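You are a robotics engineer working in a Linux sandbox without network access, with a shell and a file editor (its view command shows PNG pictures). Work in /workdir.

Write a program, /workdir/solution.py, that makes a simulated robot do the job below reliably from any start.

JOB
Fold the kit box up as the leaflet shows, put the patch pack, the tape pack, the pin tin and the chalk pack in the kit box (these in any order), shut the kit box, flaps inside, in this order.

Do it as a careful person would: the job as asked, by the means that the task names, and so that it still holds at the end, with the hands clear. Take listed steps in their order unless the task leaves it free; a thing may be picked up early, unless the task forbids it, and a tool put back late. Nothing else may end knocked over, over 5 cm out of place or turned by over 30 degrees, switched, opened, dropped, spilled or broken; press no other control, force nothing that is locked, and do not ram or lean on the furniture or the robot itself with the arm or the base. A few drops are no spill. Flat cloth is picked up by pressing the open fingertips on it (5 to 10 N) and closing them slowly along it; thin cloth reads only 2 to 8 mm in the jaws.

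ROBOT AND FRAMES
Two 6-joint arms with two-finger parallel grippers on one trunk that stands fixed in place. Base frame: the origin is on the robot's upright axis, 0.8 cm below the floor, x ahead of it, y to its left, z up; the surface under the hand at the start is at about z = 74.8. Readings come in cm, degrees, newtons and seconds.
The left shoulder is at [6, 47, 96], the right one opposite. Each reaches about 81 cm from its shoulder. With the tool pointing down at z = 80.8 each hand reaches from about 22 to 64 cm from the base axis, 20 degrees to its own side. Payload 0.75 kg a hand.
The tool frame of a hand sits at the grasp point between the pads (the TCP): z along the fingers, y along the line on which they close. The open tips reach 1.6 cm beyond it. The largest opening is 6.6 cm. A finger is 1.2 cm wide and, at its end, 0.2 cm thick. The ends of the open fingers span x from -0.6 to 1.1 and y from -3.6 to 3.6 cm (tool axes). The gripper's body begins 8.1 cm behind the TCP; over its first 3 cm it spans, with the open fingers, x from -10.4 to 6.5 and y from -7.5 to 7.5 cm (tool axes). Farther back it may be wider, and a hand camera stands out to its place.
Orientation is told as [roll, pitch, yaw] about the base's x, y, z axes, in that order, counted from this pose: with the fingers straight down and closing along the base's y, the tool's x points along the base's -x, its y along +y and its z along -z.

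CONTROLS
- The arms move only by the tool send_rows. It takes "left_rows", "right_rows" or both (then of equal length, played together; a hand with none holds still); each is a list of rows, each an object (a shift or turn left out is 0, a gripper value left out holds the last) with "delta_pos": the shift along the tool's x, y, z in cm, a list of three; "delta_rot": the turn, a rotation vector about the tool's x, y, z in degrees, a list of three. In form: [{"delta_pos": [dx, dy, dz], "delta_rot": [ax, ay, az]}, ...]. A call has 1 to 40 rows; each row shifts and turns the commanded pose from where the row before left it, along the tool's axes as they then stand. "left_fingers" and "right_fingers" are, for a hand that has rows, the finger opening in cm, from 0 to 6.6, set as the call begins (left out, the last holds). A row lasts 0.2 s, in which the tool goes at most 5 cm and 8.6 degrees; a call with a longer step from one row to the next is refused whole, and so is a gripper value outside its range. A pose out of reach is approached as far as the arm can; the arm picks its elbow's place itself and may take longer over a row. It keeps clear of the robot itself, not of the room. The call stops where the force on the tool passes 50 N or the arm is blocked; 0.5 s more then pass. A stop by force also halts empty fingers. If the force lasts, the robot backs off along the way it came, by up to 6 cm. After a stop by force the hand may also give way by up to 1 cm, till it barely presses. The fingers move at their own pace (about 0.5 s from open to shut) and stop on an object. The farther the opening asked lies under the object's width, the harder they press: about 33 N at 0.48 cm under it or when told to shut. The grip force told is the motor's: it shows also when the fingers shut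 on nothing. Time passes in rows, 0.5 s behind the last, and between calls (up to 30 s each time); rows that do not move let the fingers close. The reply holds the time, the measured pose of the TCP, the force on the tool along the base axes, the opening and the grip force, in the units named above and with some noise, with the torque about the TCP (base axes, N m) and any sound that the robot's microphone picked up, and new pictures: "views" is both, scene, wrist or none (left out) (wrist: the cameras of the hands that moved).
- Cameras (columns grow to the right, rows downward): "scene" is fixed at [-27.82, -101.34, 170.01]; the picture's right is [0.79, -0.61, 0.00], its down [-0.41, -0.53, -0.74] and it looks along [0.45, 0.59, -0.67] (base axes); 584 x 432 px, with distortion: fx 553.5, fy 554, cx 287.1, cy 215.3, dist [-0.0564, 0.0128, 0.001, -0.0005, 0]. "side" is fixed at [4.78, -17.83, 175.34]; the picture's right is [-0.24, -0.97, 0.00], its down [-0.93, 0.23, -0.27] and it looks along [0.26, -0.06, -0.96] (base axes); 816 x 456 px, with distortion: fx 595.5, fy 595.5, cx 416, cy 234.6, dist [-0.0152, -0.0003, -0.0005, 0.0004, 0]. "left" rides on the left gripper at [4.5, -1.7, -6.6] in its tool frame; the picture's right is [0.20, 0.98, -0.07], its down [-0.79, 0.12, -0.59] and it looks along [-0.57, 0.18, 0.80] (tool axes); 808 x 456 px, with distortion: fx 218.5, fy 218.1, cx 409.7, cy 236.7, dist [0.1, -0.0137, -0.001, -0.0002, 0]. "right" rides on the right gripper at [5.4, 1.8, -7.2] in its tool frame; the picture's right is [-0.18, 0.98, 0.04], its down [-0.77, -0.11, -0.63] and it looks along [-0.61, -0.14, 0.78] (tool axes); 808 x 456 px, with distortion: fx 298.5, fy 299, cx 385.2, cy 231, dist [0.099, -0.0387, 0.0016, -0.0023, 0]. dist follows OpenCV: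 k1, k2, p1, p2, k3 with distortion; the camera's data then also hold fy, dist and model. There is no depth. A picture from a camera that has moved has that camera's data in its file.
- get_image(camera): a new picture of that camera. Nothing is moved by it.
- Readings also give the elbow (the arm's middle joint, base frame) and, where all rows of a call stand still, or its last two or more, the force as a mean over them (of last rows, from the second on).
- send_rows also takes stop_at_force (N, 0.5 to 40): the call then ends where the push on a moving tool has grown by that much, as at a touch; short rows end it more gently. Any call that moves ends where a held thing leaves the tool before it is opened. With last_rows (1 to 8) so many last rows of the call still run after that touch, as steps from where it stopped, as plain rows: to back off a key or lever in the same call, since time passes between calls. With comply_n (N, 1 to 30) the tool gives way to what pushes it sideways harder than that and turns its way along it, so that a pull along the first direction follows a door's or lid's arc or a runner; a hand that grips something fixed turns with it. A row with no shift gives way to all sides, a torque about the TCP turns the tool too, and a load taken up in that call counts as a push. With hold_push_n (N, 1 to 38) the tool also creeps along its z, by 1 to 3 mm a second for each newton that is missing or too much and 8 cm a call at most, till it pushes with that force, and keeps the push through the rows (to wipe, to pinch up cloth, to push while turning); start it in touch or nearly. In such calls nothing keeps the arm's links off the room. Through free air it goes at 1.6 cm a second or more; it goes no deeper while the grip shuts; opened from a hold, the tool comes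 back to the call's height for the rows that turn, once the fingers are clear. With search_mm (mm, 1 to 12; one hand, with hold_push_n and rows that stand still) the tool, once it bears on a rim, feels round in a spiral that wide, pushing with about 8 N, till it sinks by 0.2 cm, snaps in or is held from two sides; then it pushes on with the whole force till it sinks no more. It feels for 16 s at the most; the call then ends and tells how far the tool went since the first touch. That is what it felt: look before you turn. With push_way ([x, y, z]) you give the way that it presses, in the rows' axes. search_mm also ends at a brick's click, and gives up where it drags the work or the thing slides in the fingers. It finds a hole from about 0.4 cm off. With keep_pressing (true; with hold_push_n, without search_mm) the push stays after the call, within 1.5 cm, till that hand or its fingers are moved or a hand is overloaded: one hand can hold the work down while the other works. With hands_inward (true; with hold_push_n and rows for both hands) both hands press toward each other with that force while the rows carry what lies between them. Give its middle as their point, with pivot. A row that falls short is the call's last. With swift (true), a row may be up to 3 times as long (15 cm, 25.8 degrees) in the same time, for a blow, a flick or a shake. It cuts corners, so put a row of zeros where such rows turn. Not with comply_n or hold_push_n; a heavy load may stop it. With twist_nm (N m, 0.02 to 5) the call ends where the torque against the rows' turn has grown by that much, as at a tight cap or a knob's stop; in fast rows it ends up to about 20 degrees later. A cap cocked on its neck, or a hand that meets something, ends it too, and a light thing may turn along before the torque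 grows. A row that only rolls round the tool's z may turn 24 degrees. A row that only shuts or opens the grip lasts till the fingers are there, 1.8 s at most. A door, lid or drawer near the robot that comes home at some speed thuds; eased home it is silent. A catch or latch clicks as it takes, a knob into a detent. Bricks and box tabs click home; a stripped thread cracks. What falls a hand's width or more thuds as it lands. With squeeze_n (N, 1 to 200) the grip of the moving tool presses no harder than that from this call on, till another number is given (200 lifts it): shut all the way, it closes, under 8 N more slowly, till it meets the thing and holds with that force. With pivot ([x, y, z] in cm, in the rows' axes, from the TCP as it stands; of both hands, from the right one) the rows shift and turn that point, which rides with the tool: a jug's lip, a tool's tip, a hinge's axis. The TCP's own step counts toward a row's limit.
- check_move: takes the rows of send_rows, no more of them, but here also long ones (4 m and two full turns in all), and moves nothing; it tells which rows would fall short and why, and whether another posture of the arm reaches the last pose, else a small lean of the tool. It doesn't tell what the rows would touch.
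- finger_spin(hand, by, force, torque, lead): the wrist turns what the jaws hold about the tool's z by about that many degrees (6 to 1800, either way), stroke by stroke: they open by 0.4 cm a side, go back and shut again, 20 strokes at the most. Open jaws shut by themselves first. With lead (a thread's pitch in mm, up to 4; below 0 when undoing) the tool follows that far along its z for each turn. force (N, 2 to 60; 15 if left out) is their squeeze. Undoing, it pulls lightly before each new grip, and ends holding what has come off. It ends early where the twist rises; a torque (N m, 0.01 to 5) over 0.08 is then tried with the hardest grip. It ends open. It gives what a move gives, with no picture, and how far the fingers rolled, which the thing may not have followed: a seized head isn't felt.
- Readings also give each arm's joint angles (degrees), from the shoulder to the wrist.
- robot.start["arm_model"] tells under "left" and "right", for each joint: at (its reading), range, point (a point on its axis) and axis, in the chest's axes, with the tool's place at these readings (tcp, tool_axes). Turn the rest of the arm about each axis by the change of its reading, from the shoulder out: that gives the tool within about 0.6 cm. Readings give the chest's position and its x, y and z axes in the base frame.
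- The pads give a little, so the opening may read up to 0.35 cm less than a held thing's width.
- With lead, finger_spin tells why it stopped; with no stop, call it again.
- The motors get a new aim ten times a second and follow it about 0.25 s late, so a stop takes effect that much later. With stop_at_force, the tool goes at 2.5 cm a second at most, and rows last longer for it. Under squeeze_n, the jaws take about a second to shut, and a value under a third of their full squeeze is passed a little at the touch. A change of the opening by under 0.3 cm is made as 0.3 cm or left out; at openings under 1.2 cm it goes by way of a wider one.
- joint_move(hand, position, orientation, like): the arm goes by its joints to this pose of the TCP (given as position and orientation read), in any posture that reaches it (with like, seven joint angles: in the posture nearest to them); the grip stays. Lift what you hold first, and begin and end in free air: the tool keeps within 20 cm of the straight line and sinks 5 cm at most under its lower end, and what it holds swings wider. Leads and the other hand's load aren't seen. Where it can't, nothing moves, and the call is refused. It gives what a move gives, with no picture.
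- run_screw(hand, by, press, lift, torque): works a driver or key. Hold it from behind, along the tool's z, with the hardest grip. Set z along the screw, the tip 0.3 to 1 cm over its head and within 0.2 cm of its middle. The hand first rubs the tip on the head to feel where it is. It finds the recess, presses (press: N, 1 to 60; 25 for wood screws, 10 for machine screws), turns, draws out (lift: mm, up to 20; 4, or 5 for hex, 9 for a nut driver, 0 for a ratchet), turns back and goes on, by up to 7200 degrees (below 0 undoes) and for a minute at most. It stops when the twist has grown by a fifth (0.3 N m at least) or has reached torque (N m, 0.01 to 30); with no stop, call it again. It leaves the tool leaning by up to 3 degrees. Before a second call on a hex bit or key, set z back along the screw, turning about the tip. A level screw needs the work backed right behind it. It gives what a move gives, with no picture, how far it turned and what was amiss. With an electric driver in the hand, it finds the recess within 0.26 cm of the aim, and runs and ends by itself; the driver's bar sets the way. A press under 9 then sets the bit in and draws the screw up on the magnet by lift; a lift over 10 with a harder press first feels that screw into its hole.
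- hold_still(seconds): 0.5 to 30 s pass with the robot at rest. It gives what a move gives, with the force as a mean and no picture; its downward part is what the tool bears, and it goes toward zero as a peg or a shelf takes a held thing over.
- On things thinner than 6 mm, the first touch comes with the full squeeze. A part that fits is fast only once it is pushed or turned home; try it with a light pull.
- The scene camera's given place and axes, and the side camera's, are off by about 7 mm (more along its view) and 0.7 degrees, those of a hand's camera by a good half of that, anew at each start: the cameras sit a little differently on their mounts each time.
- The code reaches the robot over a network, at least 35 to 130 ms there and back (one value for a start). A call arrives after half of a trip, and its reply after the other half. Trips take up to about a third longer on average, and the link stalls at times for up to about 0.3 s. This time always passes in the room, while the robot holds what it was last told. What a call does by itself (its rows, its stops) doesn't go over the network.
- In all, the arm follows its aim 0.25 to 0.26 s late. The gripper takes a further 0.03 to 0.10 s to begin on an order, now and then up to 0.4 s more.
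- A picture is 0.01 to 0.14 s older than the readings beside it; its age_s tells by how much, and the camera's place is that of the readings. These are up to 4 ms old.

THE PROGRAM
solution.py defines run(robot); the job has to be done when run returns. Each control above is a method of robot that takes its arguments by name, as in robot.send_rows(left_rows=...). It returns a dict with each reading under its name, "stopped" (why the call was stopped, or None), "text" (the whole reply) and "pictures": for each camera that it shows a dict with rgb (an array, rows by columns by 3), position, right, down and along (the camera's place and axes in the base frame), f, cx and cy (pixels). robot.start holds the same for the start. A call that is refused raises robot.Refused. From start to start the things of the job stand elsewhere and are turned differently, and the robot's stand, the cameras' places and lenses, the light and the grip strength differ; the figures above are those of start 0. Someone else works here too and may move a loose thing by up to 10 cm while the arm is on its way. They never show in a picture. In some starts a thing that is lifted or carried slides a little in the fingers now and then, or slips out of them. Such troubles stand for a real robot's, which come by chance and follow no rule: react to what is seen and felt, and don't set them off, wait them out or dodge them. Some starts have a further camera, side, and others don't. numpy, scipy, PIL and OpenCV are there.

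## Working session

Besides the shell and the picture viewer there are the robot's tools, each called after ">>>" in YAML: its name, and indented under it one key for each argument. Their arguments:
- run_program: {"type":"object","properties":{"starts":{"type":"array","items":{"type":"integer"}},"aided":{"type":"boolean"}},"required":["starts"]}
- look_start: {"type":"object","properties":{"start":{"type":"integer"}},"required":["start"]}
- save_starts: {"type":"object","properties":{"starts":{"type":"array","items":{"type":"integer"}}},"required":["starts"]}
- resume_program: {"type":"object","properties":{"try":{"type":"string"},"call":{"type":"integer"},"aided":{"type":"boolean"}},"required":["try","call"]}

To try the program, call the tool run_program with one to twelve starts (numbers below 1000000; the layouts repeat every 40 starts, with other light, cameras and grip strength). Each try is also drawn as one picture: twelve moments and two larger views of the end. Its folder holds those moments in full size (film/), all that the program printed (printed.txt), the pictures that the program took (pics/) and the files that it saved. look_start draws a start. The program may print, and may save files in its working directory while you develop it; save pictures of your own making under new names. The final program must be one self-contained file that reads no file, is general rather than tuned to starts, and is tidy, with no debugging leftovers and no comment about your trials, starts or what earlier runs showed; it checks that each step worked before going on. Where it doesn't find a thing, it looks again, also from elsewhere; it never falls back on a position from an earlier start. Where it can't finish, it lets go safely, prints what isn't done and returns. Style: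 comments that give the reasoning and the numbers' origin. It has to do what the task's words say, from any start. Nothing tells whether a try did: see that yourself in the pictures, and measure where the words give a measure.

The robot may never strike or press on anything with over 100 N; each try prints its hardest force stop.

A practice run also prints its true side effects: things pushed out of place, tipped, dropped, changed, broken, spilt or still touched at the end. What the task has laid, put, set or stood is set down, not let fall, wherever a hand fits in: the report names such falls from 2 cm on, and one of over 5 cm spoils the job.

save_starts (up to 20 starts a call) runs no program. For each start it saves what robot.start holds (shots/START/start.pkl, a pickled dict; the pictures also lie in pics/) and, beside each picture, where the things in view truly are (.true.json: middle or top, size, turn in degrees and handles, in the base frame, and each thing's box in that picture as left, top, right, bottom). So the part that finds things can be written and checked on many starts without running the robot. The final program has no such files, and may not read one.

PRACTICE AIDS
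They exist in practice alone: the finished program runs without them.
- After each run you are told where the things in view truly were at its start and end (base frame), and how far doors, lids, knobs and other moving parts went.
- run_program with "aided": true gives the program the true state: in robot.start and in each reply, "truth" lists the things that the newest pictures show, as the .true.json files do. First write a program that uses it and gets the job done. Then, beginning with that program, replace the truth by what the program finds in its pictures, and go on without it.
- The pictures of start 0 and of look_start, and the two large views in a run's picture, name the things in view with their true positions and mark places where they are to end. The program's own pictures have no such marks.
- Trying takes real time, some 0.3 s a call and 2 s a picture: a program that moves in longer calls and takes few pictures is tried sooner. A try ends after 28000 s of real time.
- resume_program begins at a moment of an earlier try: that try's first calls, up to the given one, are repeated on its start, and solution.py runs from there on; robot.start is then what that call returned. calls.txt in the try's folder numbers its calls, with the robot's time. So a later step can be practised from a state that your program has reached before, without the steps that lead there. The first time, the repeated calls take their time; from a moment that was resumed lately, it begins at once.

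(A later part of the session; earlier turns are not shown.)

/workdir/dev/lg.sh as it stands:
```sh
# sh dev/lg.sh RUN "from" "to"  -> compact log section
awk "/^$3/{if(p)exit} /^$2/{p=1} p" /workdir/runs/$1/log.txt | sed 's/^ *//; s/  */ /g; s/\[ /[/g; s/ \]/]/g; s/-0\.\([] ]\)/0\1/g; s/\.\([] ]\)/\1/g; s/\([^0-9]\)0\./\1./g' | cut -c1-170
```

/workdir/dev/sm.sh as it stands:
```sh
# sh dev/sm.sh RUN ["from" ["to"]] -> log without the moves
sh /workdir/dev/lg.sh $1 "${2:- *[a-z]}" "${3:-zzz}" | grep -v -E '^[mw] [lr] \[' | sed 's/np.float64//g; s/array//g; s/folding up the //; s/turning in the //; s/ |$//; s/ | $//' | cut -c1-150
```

>>> run_program:
  starts: [201,202,203,204,206,207,208,209,210,212]
  aided: true

```text
start 201: the program ran to its end; ended at 2461 s after 1288 calls; force stops 0; side effects: none; picture: runs/093_start201/film.png
truly, at the start (base frame, cm): kit box middle [36.5, -26.4, 73.4], turned 165.0 degrees; patch pack middle [54.2, 13.0, 74.3], turned -117.0 degrees; kit box inside top [36.4, -26.5, 73.6], turned 165.0 degrees; tape pack middle [47.8, 7.9, 74.2], turned -12.0 degrees; pin tin middle [30.7, 6.1, 74.3], turned 36.0 degrees; chalk pack middle [37.5, -3.2, 74.2], turned 74.0 degrees; kit box right side middle [25.5, -23.5, 73.4], turned to -0.0 degrees (shut 90.0, open 0.0); kit box front wall middle [39.2, -15.9, 73.4], turned to -0.0 degrees (shut 90.0, open 0.0); kit box wall top middle [40.0, -13.0, 73.4], turned to -0.0 degrees (shut 90.0, open 0.0); kit box right front ear middle [28.3, -13.1, 73.4], turned to -0.0 degrees (shut 90.0, open 0.0); kit box back wall middle [33.7, -36.9, 73.4], turned to -0.0 degrees (shut 90.0, open 0.0); kit box left side middle [47.4, -29.3, 73.4], turned to -0.0 degrees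 (shut 90.0, open 0.0); kit box inner wall middle [40.7, -10.2, 73.4], turned to -0.0 degrees (shut 90.0, open 0.0); kit box right back ear middle [22.8, -33.9, 73.4], turned to 0.0 degrees (shut 90.0, open 0.0); kit box left front ear middle [50.1, -18.9, 73.4], turned to -0.0 degrees (shut 90.0, open 0.0); leaflet middle [62.8, -26.4, 86.6], turned -102.0 degrees
truly, at the end (base frame, cm): kit box middle [37.2, -19.8, 73.4], turned 78.0 degrees; patch pack middle [37.6, -14.0, 74.6], turned -11.0 degrees; kit box inside top [37.0, -19.8, 73.6], turned 78.0 degrees; tape pack middle [43.4, -16.3, 74.5], turned 78.0 degrees; pin tin middle [38.7, -19.2, 74.6], turned 164.0 degrees; chalk pack middle [34.6, -18.9, 74.5], turned 79.0 degrees; kit box left lid wing middle [21.8, -25.9, 82.9], turned to 65.3 degrees (shut 90.0, open 0.0); kit box lid flap middle [20.8, -16.5, 91.2], turned to 48.8 degrees (shut 90.0, open 0.0); reel rod middle [47.2, 42.6, 80.4], turned 87.0 degrees; rod collar middle [37.6, 36.1, 73.8], turned 72.0 degrees; kit box left side middle [35.4, -28.4, 76.1], turned to 89.2 degrees (shut 90.0, open 0.0); rod collar middle [38.8, 42.8, 73.8], turned 82.0 degrees; kit box left back ear middle [28.6, -24.0, 76.1], turned to 94.1 degrees (shut 90.0, open 0.0); kit box lid middle [21.9, -16.7, 82.1], turned to 58.6 degrees (shut 90.0, open 0.0); side wall middle [50.3, 27.9, 79.0], turned -79.0 degrees; kit box wall top middle [44.9, -21.4, 78.8], turned to 89.3 degrees (shut 90.0, open 0.0)
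truly, parts that move: kit box right side turns from 90 (shut) to 0 (open) degrees: -0 at the start, -0 to 136.8 on the way, 89.2 at the end; kit box front wall turns from 90 (shut) to 0 (open) degrees: -0 at the start, -0.1 to 92.1 on the way, 89.4 at the end; kit box wall top turns from 90 (shut) to 0 (open) degrees: -0 at the start, -0.4 to 94 on the way, 89.3 at the end; kit box right front ear turns from 90 (shut) to 0 (open) degrees: -0 at the start, -4.6 to 161.4 on the way, 89.6 at the end; kit box back wall turns from 90 (shut) to 0 (open) degrees: -0 at the start, -0.5 to 90.6 on the way, 14.1 at the end; kit box left side turns from 90 (shut) to 0 (open) degrees: -0 at the start, -0 to 143.1 on the way, 89.2 at the end; kit box inner wall turns from 90 (shut) to 0 (open) degrees: -0 at the start, -0.3 to 129 on the way, 89.9 at the end; kit box right back ear turns from 90 (shut) to 0 (open) degrees: 0 at the start, -4.6 to 160.9 on the way, 95.6 at the end
Stopped: the box is not to be made out in the pictures. Not done: bringing the lid's wings inside; shutting the lid.
sim 2461 real 2381

start 202: the program ran to its end; ended at 2834 s after 1469 calls; force stops 0; side effects: none; picture: runs/093_start202/film.png
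truly, at the start (base frame, cm): kit box middle [35.9, -30.5, 73.3], turned 158.0 degrees; patch pack middle [40.0, -4.7, 74.1], turned 81.0 degrees; kit box inside top [35.8, -30.6, 73.5], turned 158.0 degrees; tape pack middle [50.2, 9.4, 74.1], turned 95.0 degrees; pin tin middle [42.8, 16.6, 74.2], turned 48.0 degrees; chalk pack middle [50.6, -8.3, 74.1], turned 157.0 degrees; kit box left side middle [46.4, -34.7, 73.3], turned to -0.0 degrees (shut 90.0, open 0.0); side wall middle [48.1, 23.9, 78.9], turned -127.0 degrees; kit box left front ear middle [50.4, -24.7, 73.3], turned to -0.0 degrees (shut 90.0, open 0.0); kit box front wall middle [39.9, -20.4, 73.3], turned to -0.0 degrees (shut 90.0, open 0.0); kit box wall top middle [41.0, -17.7, 73.3], turned to -0.0 degrees (shut 90.0, open 0.0); kit box inner wall middle [42.1, -14.9, 73.3], turned to -0.0 degrees (shut 90.0, open 0.0); kit box left back ear middle [42.4, -44.7, 73.3], turned to 0.0 degrees (shut 90.0, open 0.0); kit box back wall middle [31.9, -40.5, 73.3], turned to -0.0 degrees (shut 90.0, open 0.0); leaflet middle [68.9, -34.1, 86.5], turned -98.0 degrees; kit box right side middle [25.4, -26.3, 73.3], turned to -0.0 degrees (shut 90.0, open 0.0)
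truly, at the end (base frame, cm): kit box middle [34.6, -21.1, 73.3], turned 109.0 degrees; tape pack middle [35.7, -16.1, 74.4], turned 109.0 degrees; pin tin middle [38.4, -22.1, 74.5], turned -81.0 degrees; kit box left lid wing middle [36.9, -29.0, 79.7], turned to 88.0 degrees (shut 90.0, open 0.0); kit box lid middle [33.2, -21.5, 81.5], turned to 72.3 degrees (shut 90.0, open 0.0); kit box left back ear middle [29.1, -29.0, 76.0], turned to 91.2 degrees (shut 90.0, open 0.0); rod collar middle [37.2, 37.9, 73.7], turned 108.0 degrees; kit box left side middle [37.4, -29.2, 76.0], turned to 89.9 degrees (shut 90.0, open 0.0); reel rod middle [49.4, 40.5, 79.9], turned 73.0 degrees; kit box back wall middle [26.7, -23.8, 76.0], turned to 85.5 degrees (shut 90.0, open 0.0); kit box lid flap middle [40.2, -19.1, 82.2], turned to 103.1 degrees (shut 90.0, open 0.0); rod collar middle [42.7, 49.9, 73.7], turned 98.0 degrees; side wall middle [48.1, 23.9, 78.9], turned -127.0 degrees; kit box right back ear middle [25.3, -18.2, 76.0], turned to 90.5 degrees (shut 90.0, open 0.0); side wall middle [51.5, 28.3, 78.9], turned -127.0 degrees; kit box wall top middle [42.0, -18.5, 78.7], turned to 87.9 degrees (shut 90.0, open 0.0)
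truly, parts that move: kit box left side turns from 90 (shut) to 0 (open) degrees: -0 at the start, -0 to 138.2 on the way, 89.9 at the end; kit box left front ear turns from 90 (shut) to 0 (open) degrees: -0 at the start, -7.3 to 156.6 on the way, 89.6 at the end; kit box front wall turns from 90 (shut) to 0 (open) degrees: -0 at the start, -0.1 to 91.2 on the way, 89.5 at the end; kit box wall top turns from 90 (shut) to 0 (open) degrees: -0 at the start, -0.4 to 89.6 on the way, 87.9 at the end; kit box inner wall turns from 90 (shut) to 0 (open) degrees: -0 at the start, -0.5 to 131.3 on the way, 91.3 at the end; kit box left back ear turns from 90 (shut) to 0 (open) degrees: 0 at the start, -7.3 to 158.5 on the way, 91.2 at the end; kit box back wall turns from 90 (shut) to 0 (open) degrees: -0 at the start, -1.2 to 90.6 on the way, 85.5 at the end; kit box right side turns from 90 (shut) to 0 (open) degrees: -0 at the start, -0 to 140.2 on the way, 89 at the end
Stopped: shutting the lid did not succeed. Not done: shutting the lid.
sim 2834 real 2533

start 203: the program ran to its end; ended at 2467 s after 1290 calls; force stops 2, the hardest at 60 N; side effects: kit box lid is still touched; picture: runs/093_start203/film.png
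truly, at the start (base frame, cm): kit box middle [39.1, -20.7, 73.8], turned -166.0 degrees; patch pack middle [42.5, 11.8, 74.7], turned 136.0 degrees; kit box inside top [39.2, -20.9, 74.0], turned -166.0 degrees; tape pack middle [41.3, 24.5, 74.5], turned -87.0 degrees; pin tin middle [64.2, 9.2, 74.7], turned -92.0 degrees; chalk pack middle [32.9, 10.2, 74.6], turned 158.0 degrees; kit box back wall middle [41.8, -31.2, 73.8], turned to -0.0 degrees (shut 90.0, open 0.0); kit box right side middle [28.2, -23.5, 73.8], turned to -0.0 degrees (shut 90.0, open 0.0); kit box front wall middle [36.5, -10.2, 73.8], turned to -0.0 degrees (shut 90.0, open 0.0); kit box left side middle [50.1, -17.9, 73.8], turned to -0.0 degrees (shut 90.0, open 0.0); kit box wall top middle [35.7, -7.3, 73.8], turned to -0.0 degrees (shut 90.0, open 0.0); kit box right back ear middle [30.8, -33.9, 73.8], turned to 0.0 degrees (shut 90.0, open 0.0); kit box right front ear middle [25.5, -13.0, 73.8], turned to -0.0 degrees (shut 90.0, open 0.0); kit box left back ear middle [52.7, -28.3, 73.8], turned to 0.0 degrees (shut 90.0, open 0.0); kit box left front ear middle [47.5, -7.5, 73.8], turned to -0.0 degrees (shut 90.0, open 0.0); kit box inner wall middle [35.0, -4.4, 73.8], turned to -0.0 degrees (shut 90.0, open 0.0)
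truly, at the end (base frame, cm): kit box middle [38.6, -19.5, 73.8], turned 42.0 degrees; patch pack middle [41.4, -13.7, 75.0], turned 42.0 degrees; kit box inside top [38.5, -19.4, 74.0], turned 42.0 degrees; tape pack middle [44.0, -18.7, 74.8], turned 42.0 degrees; pin tin middle [39.6, -23.1, 75.0], turned 142.0 degrees; chalk pack middle [36.8, -16.4, 74.9], turned 42.0 degrees; rod collar middle [34.3, 42.3, 74.2], turned 27.0 degrees; kit box left side middle [32.3, -25.3, 76.5], turned to 91.4 degrees (shut 90.0, open 0.0); kit box wall top middle [43.9, -25.4, 79.2], turned to 86.9 degrees (shut 90.0, open 0.0); side wall middle [50.5, 34.4, 79.5], turned -99.0 degrees; reel rod middle [50.3, 49.0, 81.1], turned 89.0 degrees; side wall middle [51.4, 40.0, 79.5], turned -99.0 degrees; rod collar middle [35.7, 56.1, 74.2], turned 110.0 degrees; kit box inner wall middle [43.6, -25.1, 76.6], turned to 92.3 degrees (shut 90.0, open 0.0); kit box front wall middle [44.1, -25.6, 76.5], turned to 89.5 degrees (shut 90.0, open 0.0); kit box left back ear middle [29.2, -17.6, 76.4], turned to 91.6 degrees (shut 90.0, open 0.0)
truly, parts that move: kit box back wall turns from 90 (shut) to 0 (open) degrees: -0 at the start, -0.7 to 90.6 on the way, 15.7 at the end; kit box right side turns from 90 (shut) to 0 (open) degrees: -0 at the start, -0 to 139.4 on the way, 89 at the end; kit box front wall turns from 90 (shut) to 0 (open) degrees: -0 at the start, -0.1 to 91.1 on the way, 89.5 at the end; kit box left side turns from 90 (shut) to 0 (open) degrees: -0 at the start, -0 to 147.9 on the way, 91.4 at the end; kit box wall top turns from 90 (shut) to 0 (open) degrees: -0 at the start, -0.2 to 94 on the way, 86.9 at the end; kit box right back ear turns from 90 (shut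) to 0 (open) degrees: 0 at the start, -9.8 to 156.4 on the way, 91.4 at the end; kit box right front ear turns from 90 (shut) to 0 (open) degrees: -0 at the start, -9.8 to 162.6 on the way, 89.6 at the end; kit box left back ear turns from 90 (shut) to 0 (open) degrees: 0 at the start, -31 to 159.8 on the way, 91.6 at the end
Stopped: the box is not to be made out in the pictures. Not done: bringing the lid's wings inside; shutting the lid.
sim 2466 real 2344

start 204: the program ran to its end; ended at 2520 s after 1341 calls; force stops 0; side effects: kit box is still touched; kit box back is still touched; picture: runs/093_start204/film.png
truly, at the start (base frame, cm): kit box middle [40.8, -18.9, 74.5], turned 170.0 degrees; patch pack middle [35.4, 16.0, 75.4], turned -98.0 degrees; kit box inside top [40.8, -19.1, 74.6], turned 170.0 degrees; tape pack middle [35.5, 5.6, 75.2], turned -8.0 degrees; pin tin middle [52.3, 8.3, 75.3], turned 110.0 degrees; chalk pack middle [54.8, 22.4, 75.3], turned -14.0 degrees; kit box right side middle [29.7, -16.9, 74.5], turned to -0.0 degrees (shut 90.0, open 0.0); kit box right front ear middle [31.6, -6.3, 74.5], turned to -0.0 degrees (shut 90.0, open 0.0); kit box front wall middle [42.7, -8.3, 74.5], turned to -0.0 degrees (shut 90.0, open 0.0); kit box wall top middle [43.3, -5.3, 74.5], turned to -0.0 degrees (shut 90.0, open 0.0); kit box inner wall middle [43.8, -2.4, 74.5], turned to -0.0 degrees (shut 90.0, open 0.0); kit box right back ear middle [27.8, -27.5, 74.5], turned to 0.0 degrees (shut 90.0, open 0.0); kit box back wall middle [38.9, -29.6, 74.5], turned to -0.0 degrees (shut 90.0, open 0.0); kit box left front ear middle [53.8, -10.3, 74.5], turned to -0.0 degrees (shut 90.0, open 0.0);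 kit box left side middle [52.0, -20.9, 74.5], turned to -0.0 degrees (shut 90.0, open 0.0); kit box left back ear middle [50.0, -31.5, 74.5], turned to 0.0 degrees (shut 90.0, open 0.0)
truly, at the end (base frame, cm): kit box middle [24.4, -25.4, 79.8], turned 19.0 degrees; patch pack middle [28.3, -20.7, 77.2], turned -71.0 degrees; kit box inside top [24.4, -25.2, 80.0], turned 19.0 degrees; tape pack middle [29.5, -27.5, 77.9], turned 19.0 degrees; pin tin middle [25.1, -30.0, 82.0], turned -151.0 degrees; chalk pack middle [24.6, -22.9, 80.5], turned 19.0 degrees; kit box left front ear middle [24.3, -33.7, 85.6], turned to 89.9 degrees (shut 90.0, open 0.0); kit box wall top middle [30.1, -31.7, 84.0], turned to 83.7 degrees (shut 90.0, open 0.0); kit box left side middle [19.5, -27.1, 87.3], turned to 88.8 degrees (shut 90.0, open 0.0); kit box front wall middle [28.7, -32.5, 81.9], turned to 89.5 degrees (shut 90.0, open 0.0); kit box inner wall middle [28.5, -31.9, 82.0], turned to 95.5 degrees (shut 90.0, open 0.0); kit box left back ear middle [19.2, -19.1, 85.6], turned to 93.5 degrees (shut 90.0, open 0.0); rod collar middle [37.4, 40.6, 74.8], turned 117.0 degrees; side wall middle [46.6, 37.0, 80.1], turned -58.0 degrees; rod collar middle [34.4, 51.6, 74.8], turned 140.0 degrees; kit box right side middle [32.4, -22.6, 76.5], turned to 88.8 degrees (shut 90.0, open 0.0)
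truly, parts that move: kit box right side turns from 90 (shut) to 0 (open) degrees: -0 at the start, -0 to 140.6 on the way, 88.8 at the end; kit box right front ear turns from 90 (shut) to 0 (open) degrees: -0 at the start, -12.4 to 160 on the way, 89.9 at the end; kit box front wall turns from 90 (shut) to 0 (open) degrees: -0 at the start, -0.1 to 90.5 on the way, 89.5 at the end; kit box wall top turns from 90 (shut) to 0 (open) degrees: -0 at the start, -0.4 to 91.3 on the way, 83.7 at the end; kit box inner wall turns from 90 (shut) to 0 (open) degrees: -0 at the start, -0.3 to 132.7 on the way, 95.5 at the end; kit box right back ear turns from 90 (shut) to 0 (open) degrees: 0 at the start, -12.4 to 156.4 on the way, 92.9 at the end; kit box back wall turns from 90 (shut) to 0 (open) degrees: -0 at the start, -1.2 to 90.6 on the way, 12.3 at the end; kit box left front ear turns from 90 (shut) to 0 (open) degrees: -0 at the start, -9.8 to 155.2 on the way, 89.9 at the end
Stopped: the box is not to be made out in the pictures. Not done: bringing the lid's wings inside; shutting the lid.
sim 2520 real 2440

start 206: the program ran to its end; ended at 3342 s after 1571 calls; force stops 0; side effects: none; picture: runs/093_start206/film.png
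truly, at the start (base frame, cm): kit box middle [37.3, -30.7, 73.3], turned 146.0 degrees; patch pack middle [52.6, -5.5, 74.1], turned -117.0 degrees; kit box inside top [37.2, -30.9, 73.4], turned 146.0 degrees; tape pack middle [62.0, -10.4, 74.0], turned 35.0 degrees; pin tin middle [44.3, 7.6, 74.1], turned 90.0 degrees; chalk pack middle [38.5, -2.9, 74.0], turned -78.0 degrees; kit box left side middle [46.7, -37.0, 73.3], turned to -0.0 degrees (shut 90.0, open 0.0); kit box left back ear middle [40.8, -45.9, 73.3], turned to 0.0 degrees (shut 90.0, open 0.0); kit box back wall middle [31.3, -39.7, 73.3], turned to -0.0 degrees (shut 90.0, open 0.0); kit box left front ear middle [52.7, -28.0, 73.3], turned to -0.0 degrees (shut 90.0, open 0.0); leaflet middle [65.5, -41.3, 86.4], turned -101.0 degrees; kit box front wall middle [43.3, -21.7, 73.3], turned to -0.0 degrees (shut 90.0, open 0.0); kit box left lid wing middle [33.9, -54.3, 73.3], turned to 0.0 degrees (shut 90.0, open 0.0); kit box wall top middle [45.0, -19.2, 73.3], turned to -0.0 degrees (shut 90.0, open 0.0); kit box right side middle [27.9, -24.5, 73.3], turned to -0.0 degrees (shut 90.0, open 0.0); kit box lid middle [25.6, -48.3, 73.3], turned to 0.0 degrees (shut 90.0, open 0.0)
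truly, at the end (base frame, cm): kit box middle [42.0, 0.9, 73.3], turned -139.0 degrees; patch pack middle [41.3, -2.9, 74.4], turned -140.0 degrees; kit box inside top [42.1, 0.8, 73.4], turned -139.0 degrees; tape pack middle [39.1, 1.7, 74.3], turned 37.0 degrees; pin tin middle [46.4, 1.3, 74.4], turned 176.0 degrees; chalk pack middle [46.4, 55.4, 74.0], turned -31.0 degrees; rod collar middle [45.1, 27.2, 73.6], turned 43.0 degrees; kit box right lid wing middle [45.8, -17.7, 83.6], turned to 62.6 degrees (shut 90.0, open 0.0); rod collar middle [50.0, 32.7, 73.6], turned 63.0 degrees; kit box wall top middle [36.9, 6.9, 78.7], turned to 78.7 degrees (shut 90.0, open 0.0); reel rod middle [60.3, 30.8, 80.1], turned 50.0 degrees; kit box lid flap middle [55.8, -15.3, 88.9], turned to 97.4 degrees (shut 90.0, open 0.0); side wall middle [51.6, 14.1, 79.4], turned -151.0 degrees; kit box front wall middle [36.7, 7.1, 76.0], turned to 89.6 degrees (shut 90.0, open 0.0); kit box inner wall middle [37.1, 6.6, 76.1], turned to 100.4 degrees (shut 90.0, open 0.0)
truly, parts that move: kit box left side turns from 90 (shut) to 0 (open) degrees: -0 at the start, -0 to 133.7 on the way, 88.6 at the end; kit box left back ear turns from 90 (shut) to 0 (open) degrees: 0 at the start, -1 to 157.2 on the way, 93 at the end; kit box back wall turns from 90 (shut) to 0 (open) degrees: -0 at the start, -0.2 to 90.6 on the way, 39.3 at the end; kit box left front ear turns from 90 (shut) to 0 (open) degrees: -0 at the start, -1.8 to 147.9 on the way, 89.6 at the end; kit box front wall turns from 90 (shut) to 0 (open) degrees: -0 at the start, -0.3 to 91.8 on the way, 89.6 at the end; kit box left lid wing turns from 90 (shut) to 0 (open) degrees: 0 at the start, 0 to 104.5 on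 the way, 60.6 at the end; kit box wall top turns from 90 (shut) to 0 (open) degrees: -0 at the start, -0 to 80.7 on the way, 78.7 at the end; kit box right side turns from 90 (shut) to 0 (open) degrees: -0 at the start, -0 to 136.1 on the way, 88.6 at the end
Stopped: packing the chalk pack did not succeed. Not done: packing the chalk pack; bringing the lid's wings inside; shutting the l
sim 3342 real 2856

start 207: the program ran to its end; ended at 2695 s after 1471 calls; force stops 0; side effects: none; picture: runs/093_start207/film.png
truly, at the start (base frame, cm): kit box middle [46.0, -13.9, 74.5], turned -177.0 degrees; patch pack middle [32.3, 20.3, 75.3], turned -45.0 degrees; kit box inside top [46.0, -14.0, 74.6], turned -177.0 degrees; tape pack middle [41.9, 31.8, 75.2], turned 143.0 degrees; pin tin middle [30.7, 7.2, 75.3], turned 177.0 degrees; chalk pack middle [54.9, 25.2, 75.2], turned 154.0 degrees; kit box right front ear middle [34.1, -3.8, 74.5], turned to -0.0 degrees (shut 90.0, open 0.0); kit box right side middle [34.7, -14.5, 74.5], turned to -0.0 degrees (shut 90.0, open 0.0); kit box front wall middle [45.4, -3.1, 74.5], turned to -0.0 degrees (shut 90.0, open 0.0); kit box wall top middle [45.2, -0.1, 74.5], turned to -0.0 degrees (shut 90.0, open 0.0); side wall middle [44.8, 42.0, 80.1], turned -90.0 degrees; kit box inner wall middle [45.0, 2.9, 74.5], turned to -0.0 degrees (shut 90.0, open 0.0); side wall middle [44.8, 47.7, 80.1], turned -90.0 degrees; slotted block middle [44.8, 44.8, 75.5], turned -90.0 degrees; kit box right back ear middle [35.4, -25.3, 74.5], turned to 0.0 degrees (shut 90.0, open 0.0); kit box left front ear middle [56.7, -2.5, 74.5], turned to -0.0 degrees (shut 90.0, open 0.0)
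truly, at the end (base frame, cm): tape pack middle [36.2, 3.3, 75.5], turned 143.0 degrees; reel rod middle [33.8, 55.0, 81.4], turned 106.0 degrees; side wall middle [44.8, 42.0, 80.1], turned -90.0 degrees; rod collar middle [25.5, 49.7, 74.9], turned 113.0 degrees; side wall middle [44.8, 47.7, 80.1], turned -90.0 degrees; reel rod middle [42.6, 57.6, 81.4], turned 106.0 degrees; rod collar middle [25.9, 56.3, 74.9], turned 152.0 degrees; slotted block middle [44.8, 44.8, 75.5], turned -90.0 degrees; rod block middle [38.2, 56.3, 75.8], turned -74.0 degrees; kit box right front ear middle [37.6, 7.4, 77.2], turned to 89.6 degrees (shut 90.0, open 0.0); kit box back wall middle [33.2, -9.0, 77.2], turned to 89.5 degrees (shut 90.0, open 0.0)
truly, parts that move: kit box right front ear turns from 90 (shut) to 0 (open) degrees: -0 at the start, -12.5 to 163.5 on the way, 89.6 at the end; kit box right side turns from 90 (shut) to 0 (open) degrees: -0 at the start, -0 to 140.7 on the way, 89.3 at the end; kit box front wall turns from 90 (shut) to 0 (open) degrees: -0 at the start, -0.1 to 91.4 on the way, 89.5 at the end; kit box wall top turns from 90 (shut) to 0 (open) degrees: -0 at the start, -0.4 to 92.6 on the way, 91.2 at the end; kit box inner wall turns from 90 (shut) to 0 (open) degrees: -0 at the start, -0.4 to 129.1 on the way, 88 at the end; kit box right back ear turns from 90 (shut) to 0 (open) degrees: 0 at the start, -12.5 to 159.3 on the way, 94.9 at the end; kit box left front ear turns from 90 (shut) to 0 (open) degrees: -0 at the start, -15.6 to 155.5 on the way, 89.6 at the end; kit box right lid wing turns from 90 (shut) to 0 (open) degrees: 0 at the start, 0 to 110.3 on the way, 87.8 at the end
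The kit box is folded, packed and shut.
sim 2695 real 2498

start 208: the program ran to its end; ended at 2429 s after 1316 calls; force stops 0; side effects: none; picture: runs/093_start208/film.png
truly, at the start (base frame, cm): kit box middle [31.3, -16.1, 73.9], turned 158.0 degrees; patch pack middle [26.4, 16.4, 74.7], turned -178.0 degrees; kit box inside top [31.2, -16.2, 74.0], turned 158.0 degrees; tape pack middle [55.7, -0.6, 74.7], turned -162.0 degrees; pin tin middle [40.0, 12.7, 74.8], turned -135.0 degrees; chalk pack middle [56.6, 11.6, 74.6], turned -81.0 degrees; side wall middle [49.0, 27.5, 79.8], turned -88.0 degrees; side wall middle [48.7, 33.4, 79.8], turned -88.0 degrees; kit box front wall middle [35.4, -6.1, 73.9], turned to -0.0 degrees (shut 90.0, open 0.0); slotted block middle [48.9, 30.5, 74.9], turned -88.0 degrees; kit box inner wall middle [37.7, -0.6, 73.9], turned to -0.0 degrees (shut 90.0, open 0.0); kit box wall top middle [36.5, -3.3, 73.9], turned to -0.0 degrees (shut 90.0, open 0.0); kit box left front ear middle [45.8, -10.4, 73.9], turned to -0.0 degrees (shut 90.0, open 0.0); kit box right front ear middle [24.9, -1.8, 73.9], turned to -0.0 degrees (shut 90.0, open 0.0); kit box left side middle [41.8, -20.4, 73.9], turned to -0.0 degrees (shut 90.0, open 0.0); kit box right side middle [20.8, -11.8, 73.9], turned to -0.0 degrees (shut 90.0, open 0.0)
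truly, at the end (base frame, cm): kit box middle [33.7, -7.5, 73.9], turned 146.0 degrees; kit box inside top [33.6, -7.6, 74.0], turned 146.0 degrees; reel rod middle [35.4, 45.8, 80.6], turned 83.0 degrees; reel rod middle [44.2, 44.7, 80.6], turned 83.0 degrees; rod collar middle [22.2, 37.0, 74.2], turned 84.0 degrees; rod collar middle [25.9, 49.3, 74.2], turned 118.0 degrees; rod block middle [39.8, 45.3, 75.1], turned -97.0 degrees; side wall middle [48.7, 33.4, 79.8], turned -88.0 degrees; side wall middle [49.0, 27.5, 79.8], turned -88.0 degrees; slotted block middle [48.9, 30.5, 74.9], turned -88.0 degrees; kit box back wall middle [29.1, -14.2, 76.5], turned to 90.5 degrees (shut 90.0, open 0.0); dispenser base middle [41.2, 60.2, 74.9], turned -92.0 degrees; kit box left lid wing middle [40.4, -12.3, 76.7], turned to 88.1 degrees (shut 90.0, open 0.0); kit box left side middle [40.9, -12.3, 76.5], turned to 89.8 degrees (shut 90.0, open 0.0); kit box lid middle [33.5, -7.8, 78.8], turned to 92.5 degrees (shut 90.0, open 0.0)
truly, parts that move: kit box front wall turns from 90 (shut) to 0 (open) degrees: -0 at the start, -0.1 to 91.5 on the way, 89.5 at the end; kit box inner wall turns from 90 (shut) to 0 (open) degrees: -0 at the start, -0.5 to 128.9 on the way, 96.1 at the end; kit box wall top turns from 90 (shut) to 0 (open) degrees: -0 at the start, -0 to 87 on the way, 83.1 at the end; kit box left front ear turns from 90 (shut) to 0 (open) degrees: -0 at the start, -12.9 to 157.3 on the way, 89.6 at the end; kit box right front ear turns from 90 (shut) to 0 (open) degrees: -0 at the start, -5.5 to 159.7 on the way, 89.6 at the end; kit box left side turns from 90 (shut) to 0 (open) degrees: -0 at the start, -0 to 140.9 on the way, 89.8 at the end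; kit box right side turns from 90 (shut) to 0 (open) degrees: -0 at the start, -0 to 137.3 on the way, 88.7 at the end; kit box back wall turns from 90 (shut) to 0 (open) degrees: -0 at the start, -0.9 to 90.6 on the way, 90.5 at the end
The kit box is folded, packed and shut.
sim 2429 real 2209

start 209: the program ran to its end; ended at 2398 s after 1288 calls; force stops 0; side effects: none; picture: runs/093_start209/film.png
truly, at the start (base frame, cm): kit box middle [37.7, -17.7, 73.3], turned -179.0 degrees; patch pack middle [47.9, 7.0, 74.2], turned -89.0 degrees; kit box inside top [37.7, -17.9, 73.4], turned -179.0 degrees; tape pack middle [58.4, 16.3, 74.1], turned 94.0 degrees; pin tin middle [38.1, 20.8, 74.1], turned 155.0 degrees; chalk pack middle [34.9, 8.1, 74.1], turned -49.0 degrees; side wall middle [45.1, 28.4, 79.1], turned -120.0 degrees; side wall middle [48.0, 33.4, 79.1], turned -120.0 degrees; slotted block middle [46.5, 30.9, 74.3], turned -120.0 degrees; kit box front wall middle [37.4, -6.9, 73.3], turned to -0.0 degrees (shut 90.0, open 0.0); kit box wall top middle [37.3, -3.9, 73.3], turned to -0.0 degrees (shut 90.0, open 0.0); kit box right front ear middle [26.1, -7.3, 73.3], turned to -0.0 degrees (shut 90.0, open 0.0); kit box inner wall middle [37.2, -1.0, 73.3], turned to -0.0 degrees (shut 90.0, open 0.0); reel rod middle [37.3, 44.1, 80.3], turned 100.0 degrees; kit box right side middle [26.3, -18.0, 73.3], turned to -0.0 degrees (shut 90.0, open 0.0); reel rod middle [46.4, 45.8, 80.3], turned 100.0 degrees
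truly, at the end (base frame, cm): kit box middle [34.1, -7.5, 73.3], turned 148.0 degrees; kit box inside top [34.0, -7.7, 73.4], turned 148.0 degrees; reel rod middle [37.3, 44.1, 80.3], turned 100.0 degrees; reel rod middle [46.4, 45.8, 80.3], turned 100.0 degrees; side wall middle [45.1, 28.4, 79.1], turned -120.0 degrees; rod collar middle [25.5, 50.9, 73.7], turned 106.0 degrees; side wall middle [48.0, 33.4, 79.1], turned -120.0 degrees; rod block middle [41.8, 45.0, 74.6], turned -80.0 degrees; slotted block middle [46.5, 30.9, 74.3], turned -120.0 degrees; kit box back wall middle [29.8, -14.5, 76.0], turned to 89.9 degrees (shut 90.0, open 0.0); kit box lid middle [33.9, -7.9, 78.2], turned to 93.1 degrees (shut 90.0, open 0.0); kit box left lid wing middle [41.0, -12.1, 76.1], turned to 88.0 degrees (shut 90.0, open 0.0); dispenser base middle [43.9, 64.5, 74.3], turned -87.0 degrees; kit box left side middle [41.5, -12.1, 76.0], turned to 89.6 degrees (shut 90.0, open 0.0)
truly, parts that move: kit box front wall turns from 90 (shut) to 0 (open) degrees: -0 at the start, -0.1 to 91.9 on the way, 89.5 at the end; kit box wall top turns from 90 (shut) to 0 (open) degrees: -0 at the start, -0.3 to 89.8 on the way, 88.3 at the end; kit box right front ear turns from 90 (shut) to 0 (open) degrees: -0 at the start, -3.2 to 162.7 on the way, 89.6 at the end; kit box inner wall turns from 90 (shut) to 0 (open) degrees: -0 at the start, -0.3 to 128.6 on the way, 91 at the end; kit box right side turns from 90 (shut) to 0 (open) degrees: -0 at the start, -0 to 136.1 on the way, 89.7 at the end; kit box left front ear turns from 90 (shut) to 0 (open) degrees: -0 at the start, -1.2 to 154.6 on the way, 89.6 at the end; kit box left side turns from 90 (shut) to 0 (open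) degrees: -0 at the start, -0 to 134.3 on the way, 89.6 at the end; kit box back wall turns from 90 (shut) to 0 (open) degrees: -0 at the start, -0.5 to 90.6 on the way, 89.9 at the end
The kit box is folded, packed and shut.
sim 2398 real 2193

start 210: the program ran to its end; ended at 2443 s after 1319 calls; force stops 0; side effects: none; picture: runs/093_start210/film.png
truly, at the start (base frame, cm): kit box middle [41.6, -17.6, 74.0], turned 172.0 degrees; patch pack middle [37.7, 22.1, 74.8], turned -26.0 degrees; kit box inside top [41.6, -17.7, 74.1], turned 172.0 degrees; tape pack middle [41.1, 5.8, 74.7], turned -18.0 degrees; pin tin middle [31.1, 10.8, 74.8], turned 168.0 degrees; chalk pack middle [52.2, 15.4, 74.7], turned -151.0 degrees; kit box right front ear middle [31.8, -5.4, 74.0], turned to -0.0 degrees (shut 90.0, open 0.0); kit box right side middle [30.4, -16.0, 74.0], turned to -0.0 degrees (shut 90.0, open 0.0); kit box front wall middle [43.1, -6.8, 74.0], turned to -0.0 degrees (shut 90.0, open 0.0); kit box wall top middle [43.5, -3.9, 74.0], turned to -0.0 degrees (shut 90.0, open 0.0); kit box inner wall middle [43.9, -1.0, 74.0], turned to -0.0 degrees (shut 90.0, open 0.0); kit box right back ear middle [28.9, -26.7, 74.0], turned to 0.0 degrees (shut 90.0, open 0.0); kit box back wall middle [40.1, -28.3, 74.0], turned to -0.0 degrees (shut 90.0, open 0.0); kit box left front ear middle [54.2, -8.4, 74.0], turned to -0.0 degrees (shut 90.0, open 0.0); kit box left side middle [52.8, -19.1, 74.0], turned to -0.0 degrees (shut 90.0, open 0.0); side wall middle [48.5, 29.4, 79.7], turned -142.0 degrees
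truly, at the end (base frame, cm): kit box middle [38.7, 0.9, 74.0], turned -161.0 degrees; patch pack middle [36.6, -2.6, 75.1], turned 20.0 degrees; kit box inside top [38.7, 0.7, 74.1], turned -161.0 degrees; tape pack middle [35.8, 2.7, 75.0], turned -161.0 degrees; pin tin middle [42.9, -0.2, 75.1], turned 162.0 degrees; chalk pack middle [51.0, 15.5, 74.7], turned -141.0 degrees; kit box right lid wing middle [35.5, -17.7, 84.3], turned to 64.0 degrees (shut 90.0, open 0.0); rod collar middle [29.3, 48.4, 74.3], turned 135.0 degrees; kit box lid flap middle [45.6, -19.1, 89.5], turned to 100.7 degrees (shut 90.0, open 0.0); rod collar middle [34.9, 48.0, 74.3], turned 102.0 degrees; reel rod middle [47.2, 47.8, 81.0], turned 87.0 degrees; side wall middle [48.5, 29.4, 79.7], turned -142.0 degrees; side wall middle [53.0, 33.0, 79.7], turned -142.0 degrees; kit box lid middle [44.4, -15.8, 82.8], turned to 5.8 degrees (shut 90.0, open 0.0); slotted block middle [50.7, 31.2, 75.0], turned -142.0 degrees; reel rod middle [56.5, 47.3, 81.0], turned 87.0 degrees
truly, parts that move: kit box right front ear turns from 90 (shut) to 0 (open) degrees: -0 at the start, -8.7 to 162.5 on the way, 89.6 at the end; kit box right side turns from 90 (shut) to 0 (open) degrees: -0 at the start, -0 to 138.9 on the way, 89.8 at the end; kit box front wall turns from 90 (shut) to 0 (open) degrees: -0 at the start, -0.1 to 91.5 on the way, 89.5 at the end; kit box wall top turns from 90 (shut) to 0 (open) degrees: -0 at the start, -0 to 94 on the way, 92.7 at the end; kit box inner wall turns from 90 (shut) to 0 (open) degrees: -0 at the start, -0.2 to 130.2 on the way, 86.5 at the end; kit box right back ear turns from 90 (shut) to 0 (open) degrees: 0 at the start, -8.7 to 156.9 on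 the way, 93 at the end; kit box back wall turns from 90 (shut) to 0 (open) degrees: -0 at the start, -0.5 to 90.6 on the way, 39.7 at the end; kit box left front ear turns from 90 (shut) to 0 (open) degrees: -0 at the start, -6.3 to 153.5 on the way, 89.6 at the end
Stopped: packing the chalk pack did not succeed. Not done: packing the chalk pack; bringing the lid's wings inside; shutting the l
sim 2443 real 2140

start 212: the program ran to its end; ended at 386 s after 169 calls; force stops 0; side effects: none; picture: runs/093_start212/film.png
truly, at the start (base frame, cm): kit box middle [28.0, -21.8, 74.5], turned 164.0 degrees; patch pack middle [40.2, 22.3, 75.4], turned -84.0 degrees; kit box inside top [28.0, -21.9, 74.6], turned 164.0 degrees; tape pack middle [44.9, -2.0, 75.3], turned 87.0 degrees; pin tin middle [39.5, 7.2, 75.3], turned -121.0 degrees; chalk pack middle [32.8, 17.4, 75.3], turned -164.0 degrees; kit box inner wall middle [32.6, -5.6, 74.5], turned to -0.0 degrees (shut 90.0, open 0.0); kit box wall top middle [31.8, -8.5, 74.5], turned to -0.0 degrees (shut 90.0, open 0.0); kit box front wall middle [31.0, -11.3, 74.5], turned to -0.0 degrees (shut 90.0, open 0.0); side wall middle [45.3, 29.2, 80.0], turned -101.0 degrees; kit box right front ear middle [20.1, -8.4, 74.5], turned to -0.0 degrees (shut 90.0, open 0.0); kit box left front ear middle [41.8, -14.5, 74.5], turned to -0.0 degrees (shut 90.0, open 0.0); slotted block middle [45.9, 31.9, 75.4], turned -101.0 degrees; side wall middle [46.4, 34.6, 80.0], turned -101.0 degrees; kit box left side middle [38.9, -24.8, 74.5], turned to -0.0 degrees (shut 90.0, open 0.0); kit box right side middle [17.1, -18.7, 74.5], turned to -0.0 degrees (shut 90.0, open 0.0)
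truly, at the end (base frame, cm): kit box middle [28.0, -21.8, 74.5], turned 164.0 degrees; patch pack middle [40.2, 22.3, 75.4], turned -84.0 degrees; kit box inside top [28.0, -21.9, 74.6], turned 164.0 degrees; tape pack middle [44.9, -2.0, 75.3], turned 87.0 degrees; pin tin middle [39.5, 7.2, 75.3], turned -121.0 degrees; chalk pack middle [32.8, 17.4, 75.3], turned -164.0 degrees; kit box lid middle [22.4, -42.1, 74.5], turned to 0.0 degrees (shut 90.0, open 0.0); kit box left lid wing middle [32.1, -45.2, 74.5], turned to 0.0 degrees (shut 90.0, open 0.0); kit box back wall middle [25.1, -32.2, 74.5], turned to -0.0 degrees (shut 90.0, open 0.0); rod collar middle [32.7, 47.0, 74.8], turned 137.0 degrees; side wall middle [46.4, 34.6, 80.0], turned -101.0 degrees; kit box lid flap middle [19.7, -51.6, 74.5], turned to 0.0 degrees (shut 90.0, open 0.0); side wall middle [45.3, 29.2, 80.0], turned -101.0 degrees; kit box left back ear middle [36.0, -35.2, 74.5], turned to 0.0 degrees (shut 90.0, open 0.0); kit box right lid wing middle [12.4, -39.7, 74.5], turned to 0.0 degrees (shut 90.0, open 0.0); reel rod middle [51.3, 46.2, 81.4], turned 63.0 degrees
truly, parts that move: kit box inner wall turns from 90 (shut) to 0 (open) degrees: -0 at the start, -0 to -0 on the way, -0 at the end; kit box wall top turns from 90 (shut) to 0 (open) degrees: -0 at the start, -0 to -0 on the way, -0 at the end; kit box front wall turns from 90 (shut) to 0 (open) degrees: -0 at the start, -0 to -0 on the way, -0 at the end; kit box right front ear turns from 90 (shut) to 0 (open) degrees: -0 at the start, -0 to -0 on the way, -0 at the end; kit box left front ear turns from 90 (shut) to 0 (open) degrees: -0 at the start, -0 to -0 on the way, -0 at the end; kit box left side turns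 from 90 (shut) to 0 (open) degrees: -0 at the start, -0 to -0 on the way, -0 at the end; kit box right side turns from 90 (shut) to 0 (open) degrees: -0 at the start, -0 to -0 on the way, -0 at the end; kit box back wall turns from 90 (shut) to 0 (open) degrees: -0 at the start, -0 to -0 on the way, -0 at the end
Stopped: the flat blank was not found in the pictures. Not done: folding up the far side; folding up the near side; folding up the
sim 385 real 256
```

```bash
cd /workdir; for r in 201 202 203 204; do echo == $r; sh dev/sm.sh 093_start$r "bringing" | head -9 | cut -c1-140; done; sh dev/lg.sh 093_start201 bringing zzz | sed -n 7,26p
```

```text
== 201
bringing the lid's wings inside
moving the box to [34.0, -10.0, -22.5]
[2289] look .51 [34 -10 -22.9] d[0 0 -.4]
[2357] look .10 [33.4 -9.1 -35.1] d[-1.2 -.5 -2.2] ba=78(0) li=59(110) tu=104(103) fw=88(62) nw=83(34)
[2376] look .12 [37.2 -10.1 -44.9] d[2.6 -1.5 -12.1] ba=89(32) li=35(75) tu=44(47) fw=71(67) nw=59(22)
[2376] look6 .08 [37.4 -10.4 -44.2] d[2.8 -1.8 -11.3] ba=89(32) li=41(75) tu=104(47) fw=88(67) nw=45(22)
[2376] look13 .15 [36.7 -17.2 8] d[2.1 -8.6 40.9] ba=71(32) li=88(75) tu=20(47) fw=83(67) nw=68(22)
[2418] look6 .13 [36.5 -10.1 -52.7] d[1.9 -1.6 -19.9] ba=67(32) li=67(77) tu=103(47) fw=59(65) nw=80(22)
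[2418] look13 .18 [36.2 -9.7 -51.5] d[1.6 -1.1 -18.7] ba=91(32) li=32(77) tu=4(47) fw=57(65) nw=71(22)
== 202
bringing the lid's wings inside
moving the box to [34.0, -10.0, -22.5]
the box seems to have been moved
[2126] look .68 [36.5 4.1 -16.8] d[0 0 -.2] ba=41(39) li=3(5) tu=105(103) fw=64(63) nw=64(63)
moving the box to [34.0, -10.0, -22.5]
[2158] look .61 [34.2 -9.9 -22] d[.2 .1 .5]
a wing stands on its side wall
[2241] look .16 [32.7 -8.8 -39.4] d[-1.5 1.2 -17.4] ba=83(41) li=90(17) tu=103(103) fw=64(59) nw=68(61)
[2258] look .15 [33 -9 -40.1] d[-1.2 1 -18.2] ba=84(41?) li=90(17) tu=103(103) fw=68(59) nw=68(61)
== 203
bringing the lid's wings inside
moving the box to [34.0, -10.0, -22.5]
the box seems to have been moved
[2092] look .62 [38.2 2.5 13.1] d[-.1 -.1 -.1] ba=43(41) li=3(6) tu=99(103) fw=63(64) nw=67(64)
moving the box to [34.0, -10.0, -22.5]
[2124] look .69 [34.3 -10 -22.4] d[.3 0 .1]
a wing stands on its side wall
[2200] look .50 [36.7 -12.5 -44] d[2.4 -2.5 -21.6] ba=87(41) li=87(17) tu=100(103) fw=72(64) nw=83(62)
shutting the lid
== 204
bringing the lid's wings inside
moving the box to [36.0, -10.0, -22.5]
[2210] look .71 [36 -10.1 -22.4] d[0 -.1 .1]
a wing stands on its side wall
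[2282] look .08 [34.4 -9.7 -36.5] d[-1.6 .4 -14.1] ba=37(41) li=90(17) tu=95(80) fw=79(52) nw=68(57)
[2301] look .24 [38.7 -13.1 -44.2] d[2.7 -3.1 -21.9] ba=91(41) li=88(17) tu=96(80) fw=58(52) nw=87(57)
[2301] look6 .66 [38.4 -13.8 -49] d[2.4 -3.8 -26.7] ba=42(41) li=16(17) tu=83(80) fw=54(52) nw=59(57)
[2301] look13 .26 [31.2 -20 -49.2] d[-4.7 -9.9 -26.9] ba=65(41) li=23(17) tu=92(80) fw=87(52) nw=58(57)
moving the box to [36.0, -10.0, -22.5]
m r [8.7 -.1 9] e[.1 -.1 0] F[0 1 -2] w2.19/0 t.9 
[2289] look .51 [34 -10 -22.9] d[0 0 -.4] |
m r [6.5 7.5 6.4] e[0 -.1 0] F[0 1 2] w.00/16 t31.1 
m r [6.3 7.4 5.6] e[-.2 -.2 -.1] F[-4 -7 4] w.00/15 t31.7 
m r [6.3 7.5 5.6] e[-.2 -.1 -.1] F[0 -1 12] w.00/16 t31.7 
m r [6.3 7.5 5.6] e[-.2 -.1 -.1] F[1 0 16] w.00/16 t31.7 
m l [-9.7 -18.9 20] e[-.2 -.2 0] F[-3 7 1] w3.92/0 t22.8 
m l [-9.6 -18.5 13.8] e[-.1 .2 -.3] F[-4 7 1] w3.92/0 t22.4 
m l [-9.5 -18.8 14] e[0 -.1 -.1] F[-3 5 2] w.22/20 t22.3 
m l [-10.2 -3.8 17] e[-.2 -.4 1.2] F[5 -6 4] w.49/20 t-6.4 ba=66 li=13 nw=49
m r [6.6 7.6 7.4] e[.1 0 .2] F[1 3 -2] w.00/15 t31.4 
m r [10.1 -3.6 14.8] e[.2 .1 0] F[5 5 -2] w.00/15 t31.3 fw=68
m l [-9 -3.6 16.1] e[-.5 -.5 .3] F[-6 5 5] w.22/20 t-1.2 r [9 -4 14.6] e[.8 -.4 -.2] F[6 4 -4] w.00/16 t30.9 ba=52 li=40 fw=87 nw=80
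m l [-8.3 3.2 13.8] e[-.6 -2.5 3.9] F[-1 -7 26] w.30/21 t7.9 r [7 5.2 9.8] e[-1.2 .6 .3] F[-2 -5 5] w.00/15 t32.0 li=62 fbe=104 fw=97 nw=87
m l [-7.4 5.3 10.7] e[.1 -.4 .7] F[1 -1 6] w.27/20 t12.5 r [5.8 5.5 9.7] e[-2.4 .8 .1] F[-3 -5 2] w.00/15 t32.1 in=89 li=76 nw=54
m l [-7.3 6 8.1] e[.1 -.4 .6] F[3 -1 5] w.22/19 t12.0 r [5.8 6.2 7.8] e[-2.4 .9 .3] F[-3 -5 5] w.00/15 t32.2 
m l [-7.4 6.6 8.3] e[.8 .1 1] F[5 -2 1] w.22/18 t1.0 r [7.3 5.7 7.6] e[-.9 .4 .2] F[-4 -2 1] w.00/15 t31.7 nw=44
m r [8.4 6.4 7.6] e[-3.1 1.1 .1] F[-10 -6 2] w.00/15 t31.7 
m r [9.5 6 9.7] e[-1.2 .3 .2] F[-1 3 -2] w.00/15 t31.2 nw=37
m r [-1.9 -4.5 23.7] e[0 0 .1] F[0 6 1] w6.59/0 t-.2 ba=0 li=110 fbe=94 fw=62 nw=34
```

```bash
cd /workdir; for r in runs/09[23]*; do echo $(basename $r) $(stat -c %y $r/calls.txt | cut -c12-19) $(stat -c %y $r/log.txt | cut -c12-19) $(tail -1 $r/log.txt) $(ls $r/pics | wc -l); done; uptime; head -5 runs/093_start209/calls.txt | cut -c1-200; awk '{print $2}' runs/093_start209/calls.txt | sort | uniq -c | sort -rn | head -5
```

```text
092_start125 00:00:00 22:04:22 sim 2251 real 2330 694
092_start136 00:00:00 22:06:01 sim 2293 real 2390 724
092_start142 00:00:00 22:05:42 sim 2317 real 2416 698
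092_start156 00:00:00 22:05:35 sim 2317 real 2404 692
092_start158 00:00:00 22:08:44 sim 2451 real 2520 740
092_start160 00:00:00 22:08:10 sim 2464 real 2520 752
092_start171 00:00:00 22:15:09 sim 3346 real 2901 956
092_start185 00:00:00 22:09:29 sim 2512 real 2638 752
092_start186 00:00:00 22:08:31 sim 2387 real 2521 820
092_start193 00:00:00 22:20:35 sim 3081 real 3270 1242
093_start201 00:00:00 23:18:19 sim 2461 real 2381 562
093_start202 00:00:00 23:20:11 sim 2834 real 2533 670
093_start203 00:00:00 23:18:23 sim 2466 real 2344 526
093_start204 00:00:00 23:19:20 sim 2520 real 2440 578
093_start206 00:00:00 23:25:38 sim 3342 real 2856 644
093_start207 00:00:00 23:19:38 sim 2695 real 2498 660
093_start208 00:00:00 23:15:29 sim 2429 real 2209 540
093_start209 00:00:00 23:15:10 sim 2398 real 2193 534
093_start210 00:00:00 23:13:41 sim 2443 real 2140 534
093_start212 00:00:00 22:43:31 sim 385 real 256 116
 05:22:06 up  9:36,  0 users,  load average: 0.00, 0.00, 0.00
1 4.2 s send_rows
2 5.0 s joint_move
3 5.8 s send_rows
4 8.7 s send_rows
5 9.5 s joint_move
      2 2351.6
      2 2350.7
      2 2331.8
      2 1429.8
      2 1424.5
```

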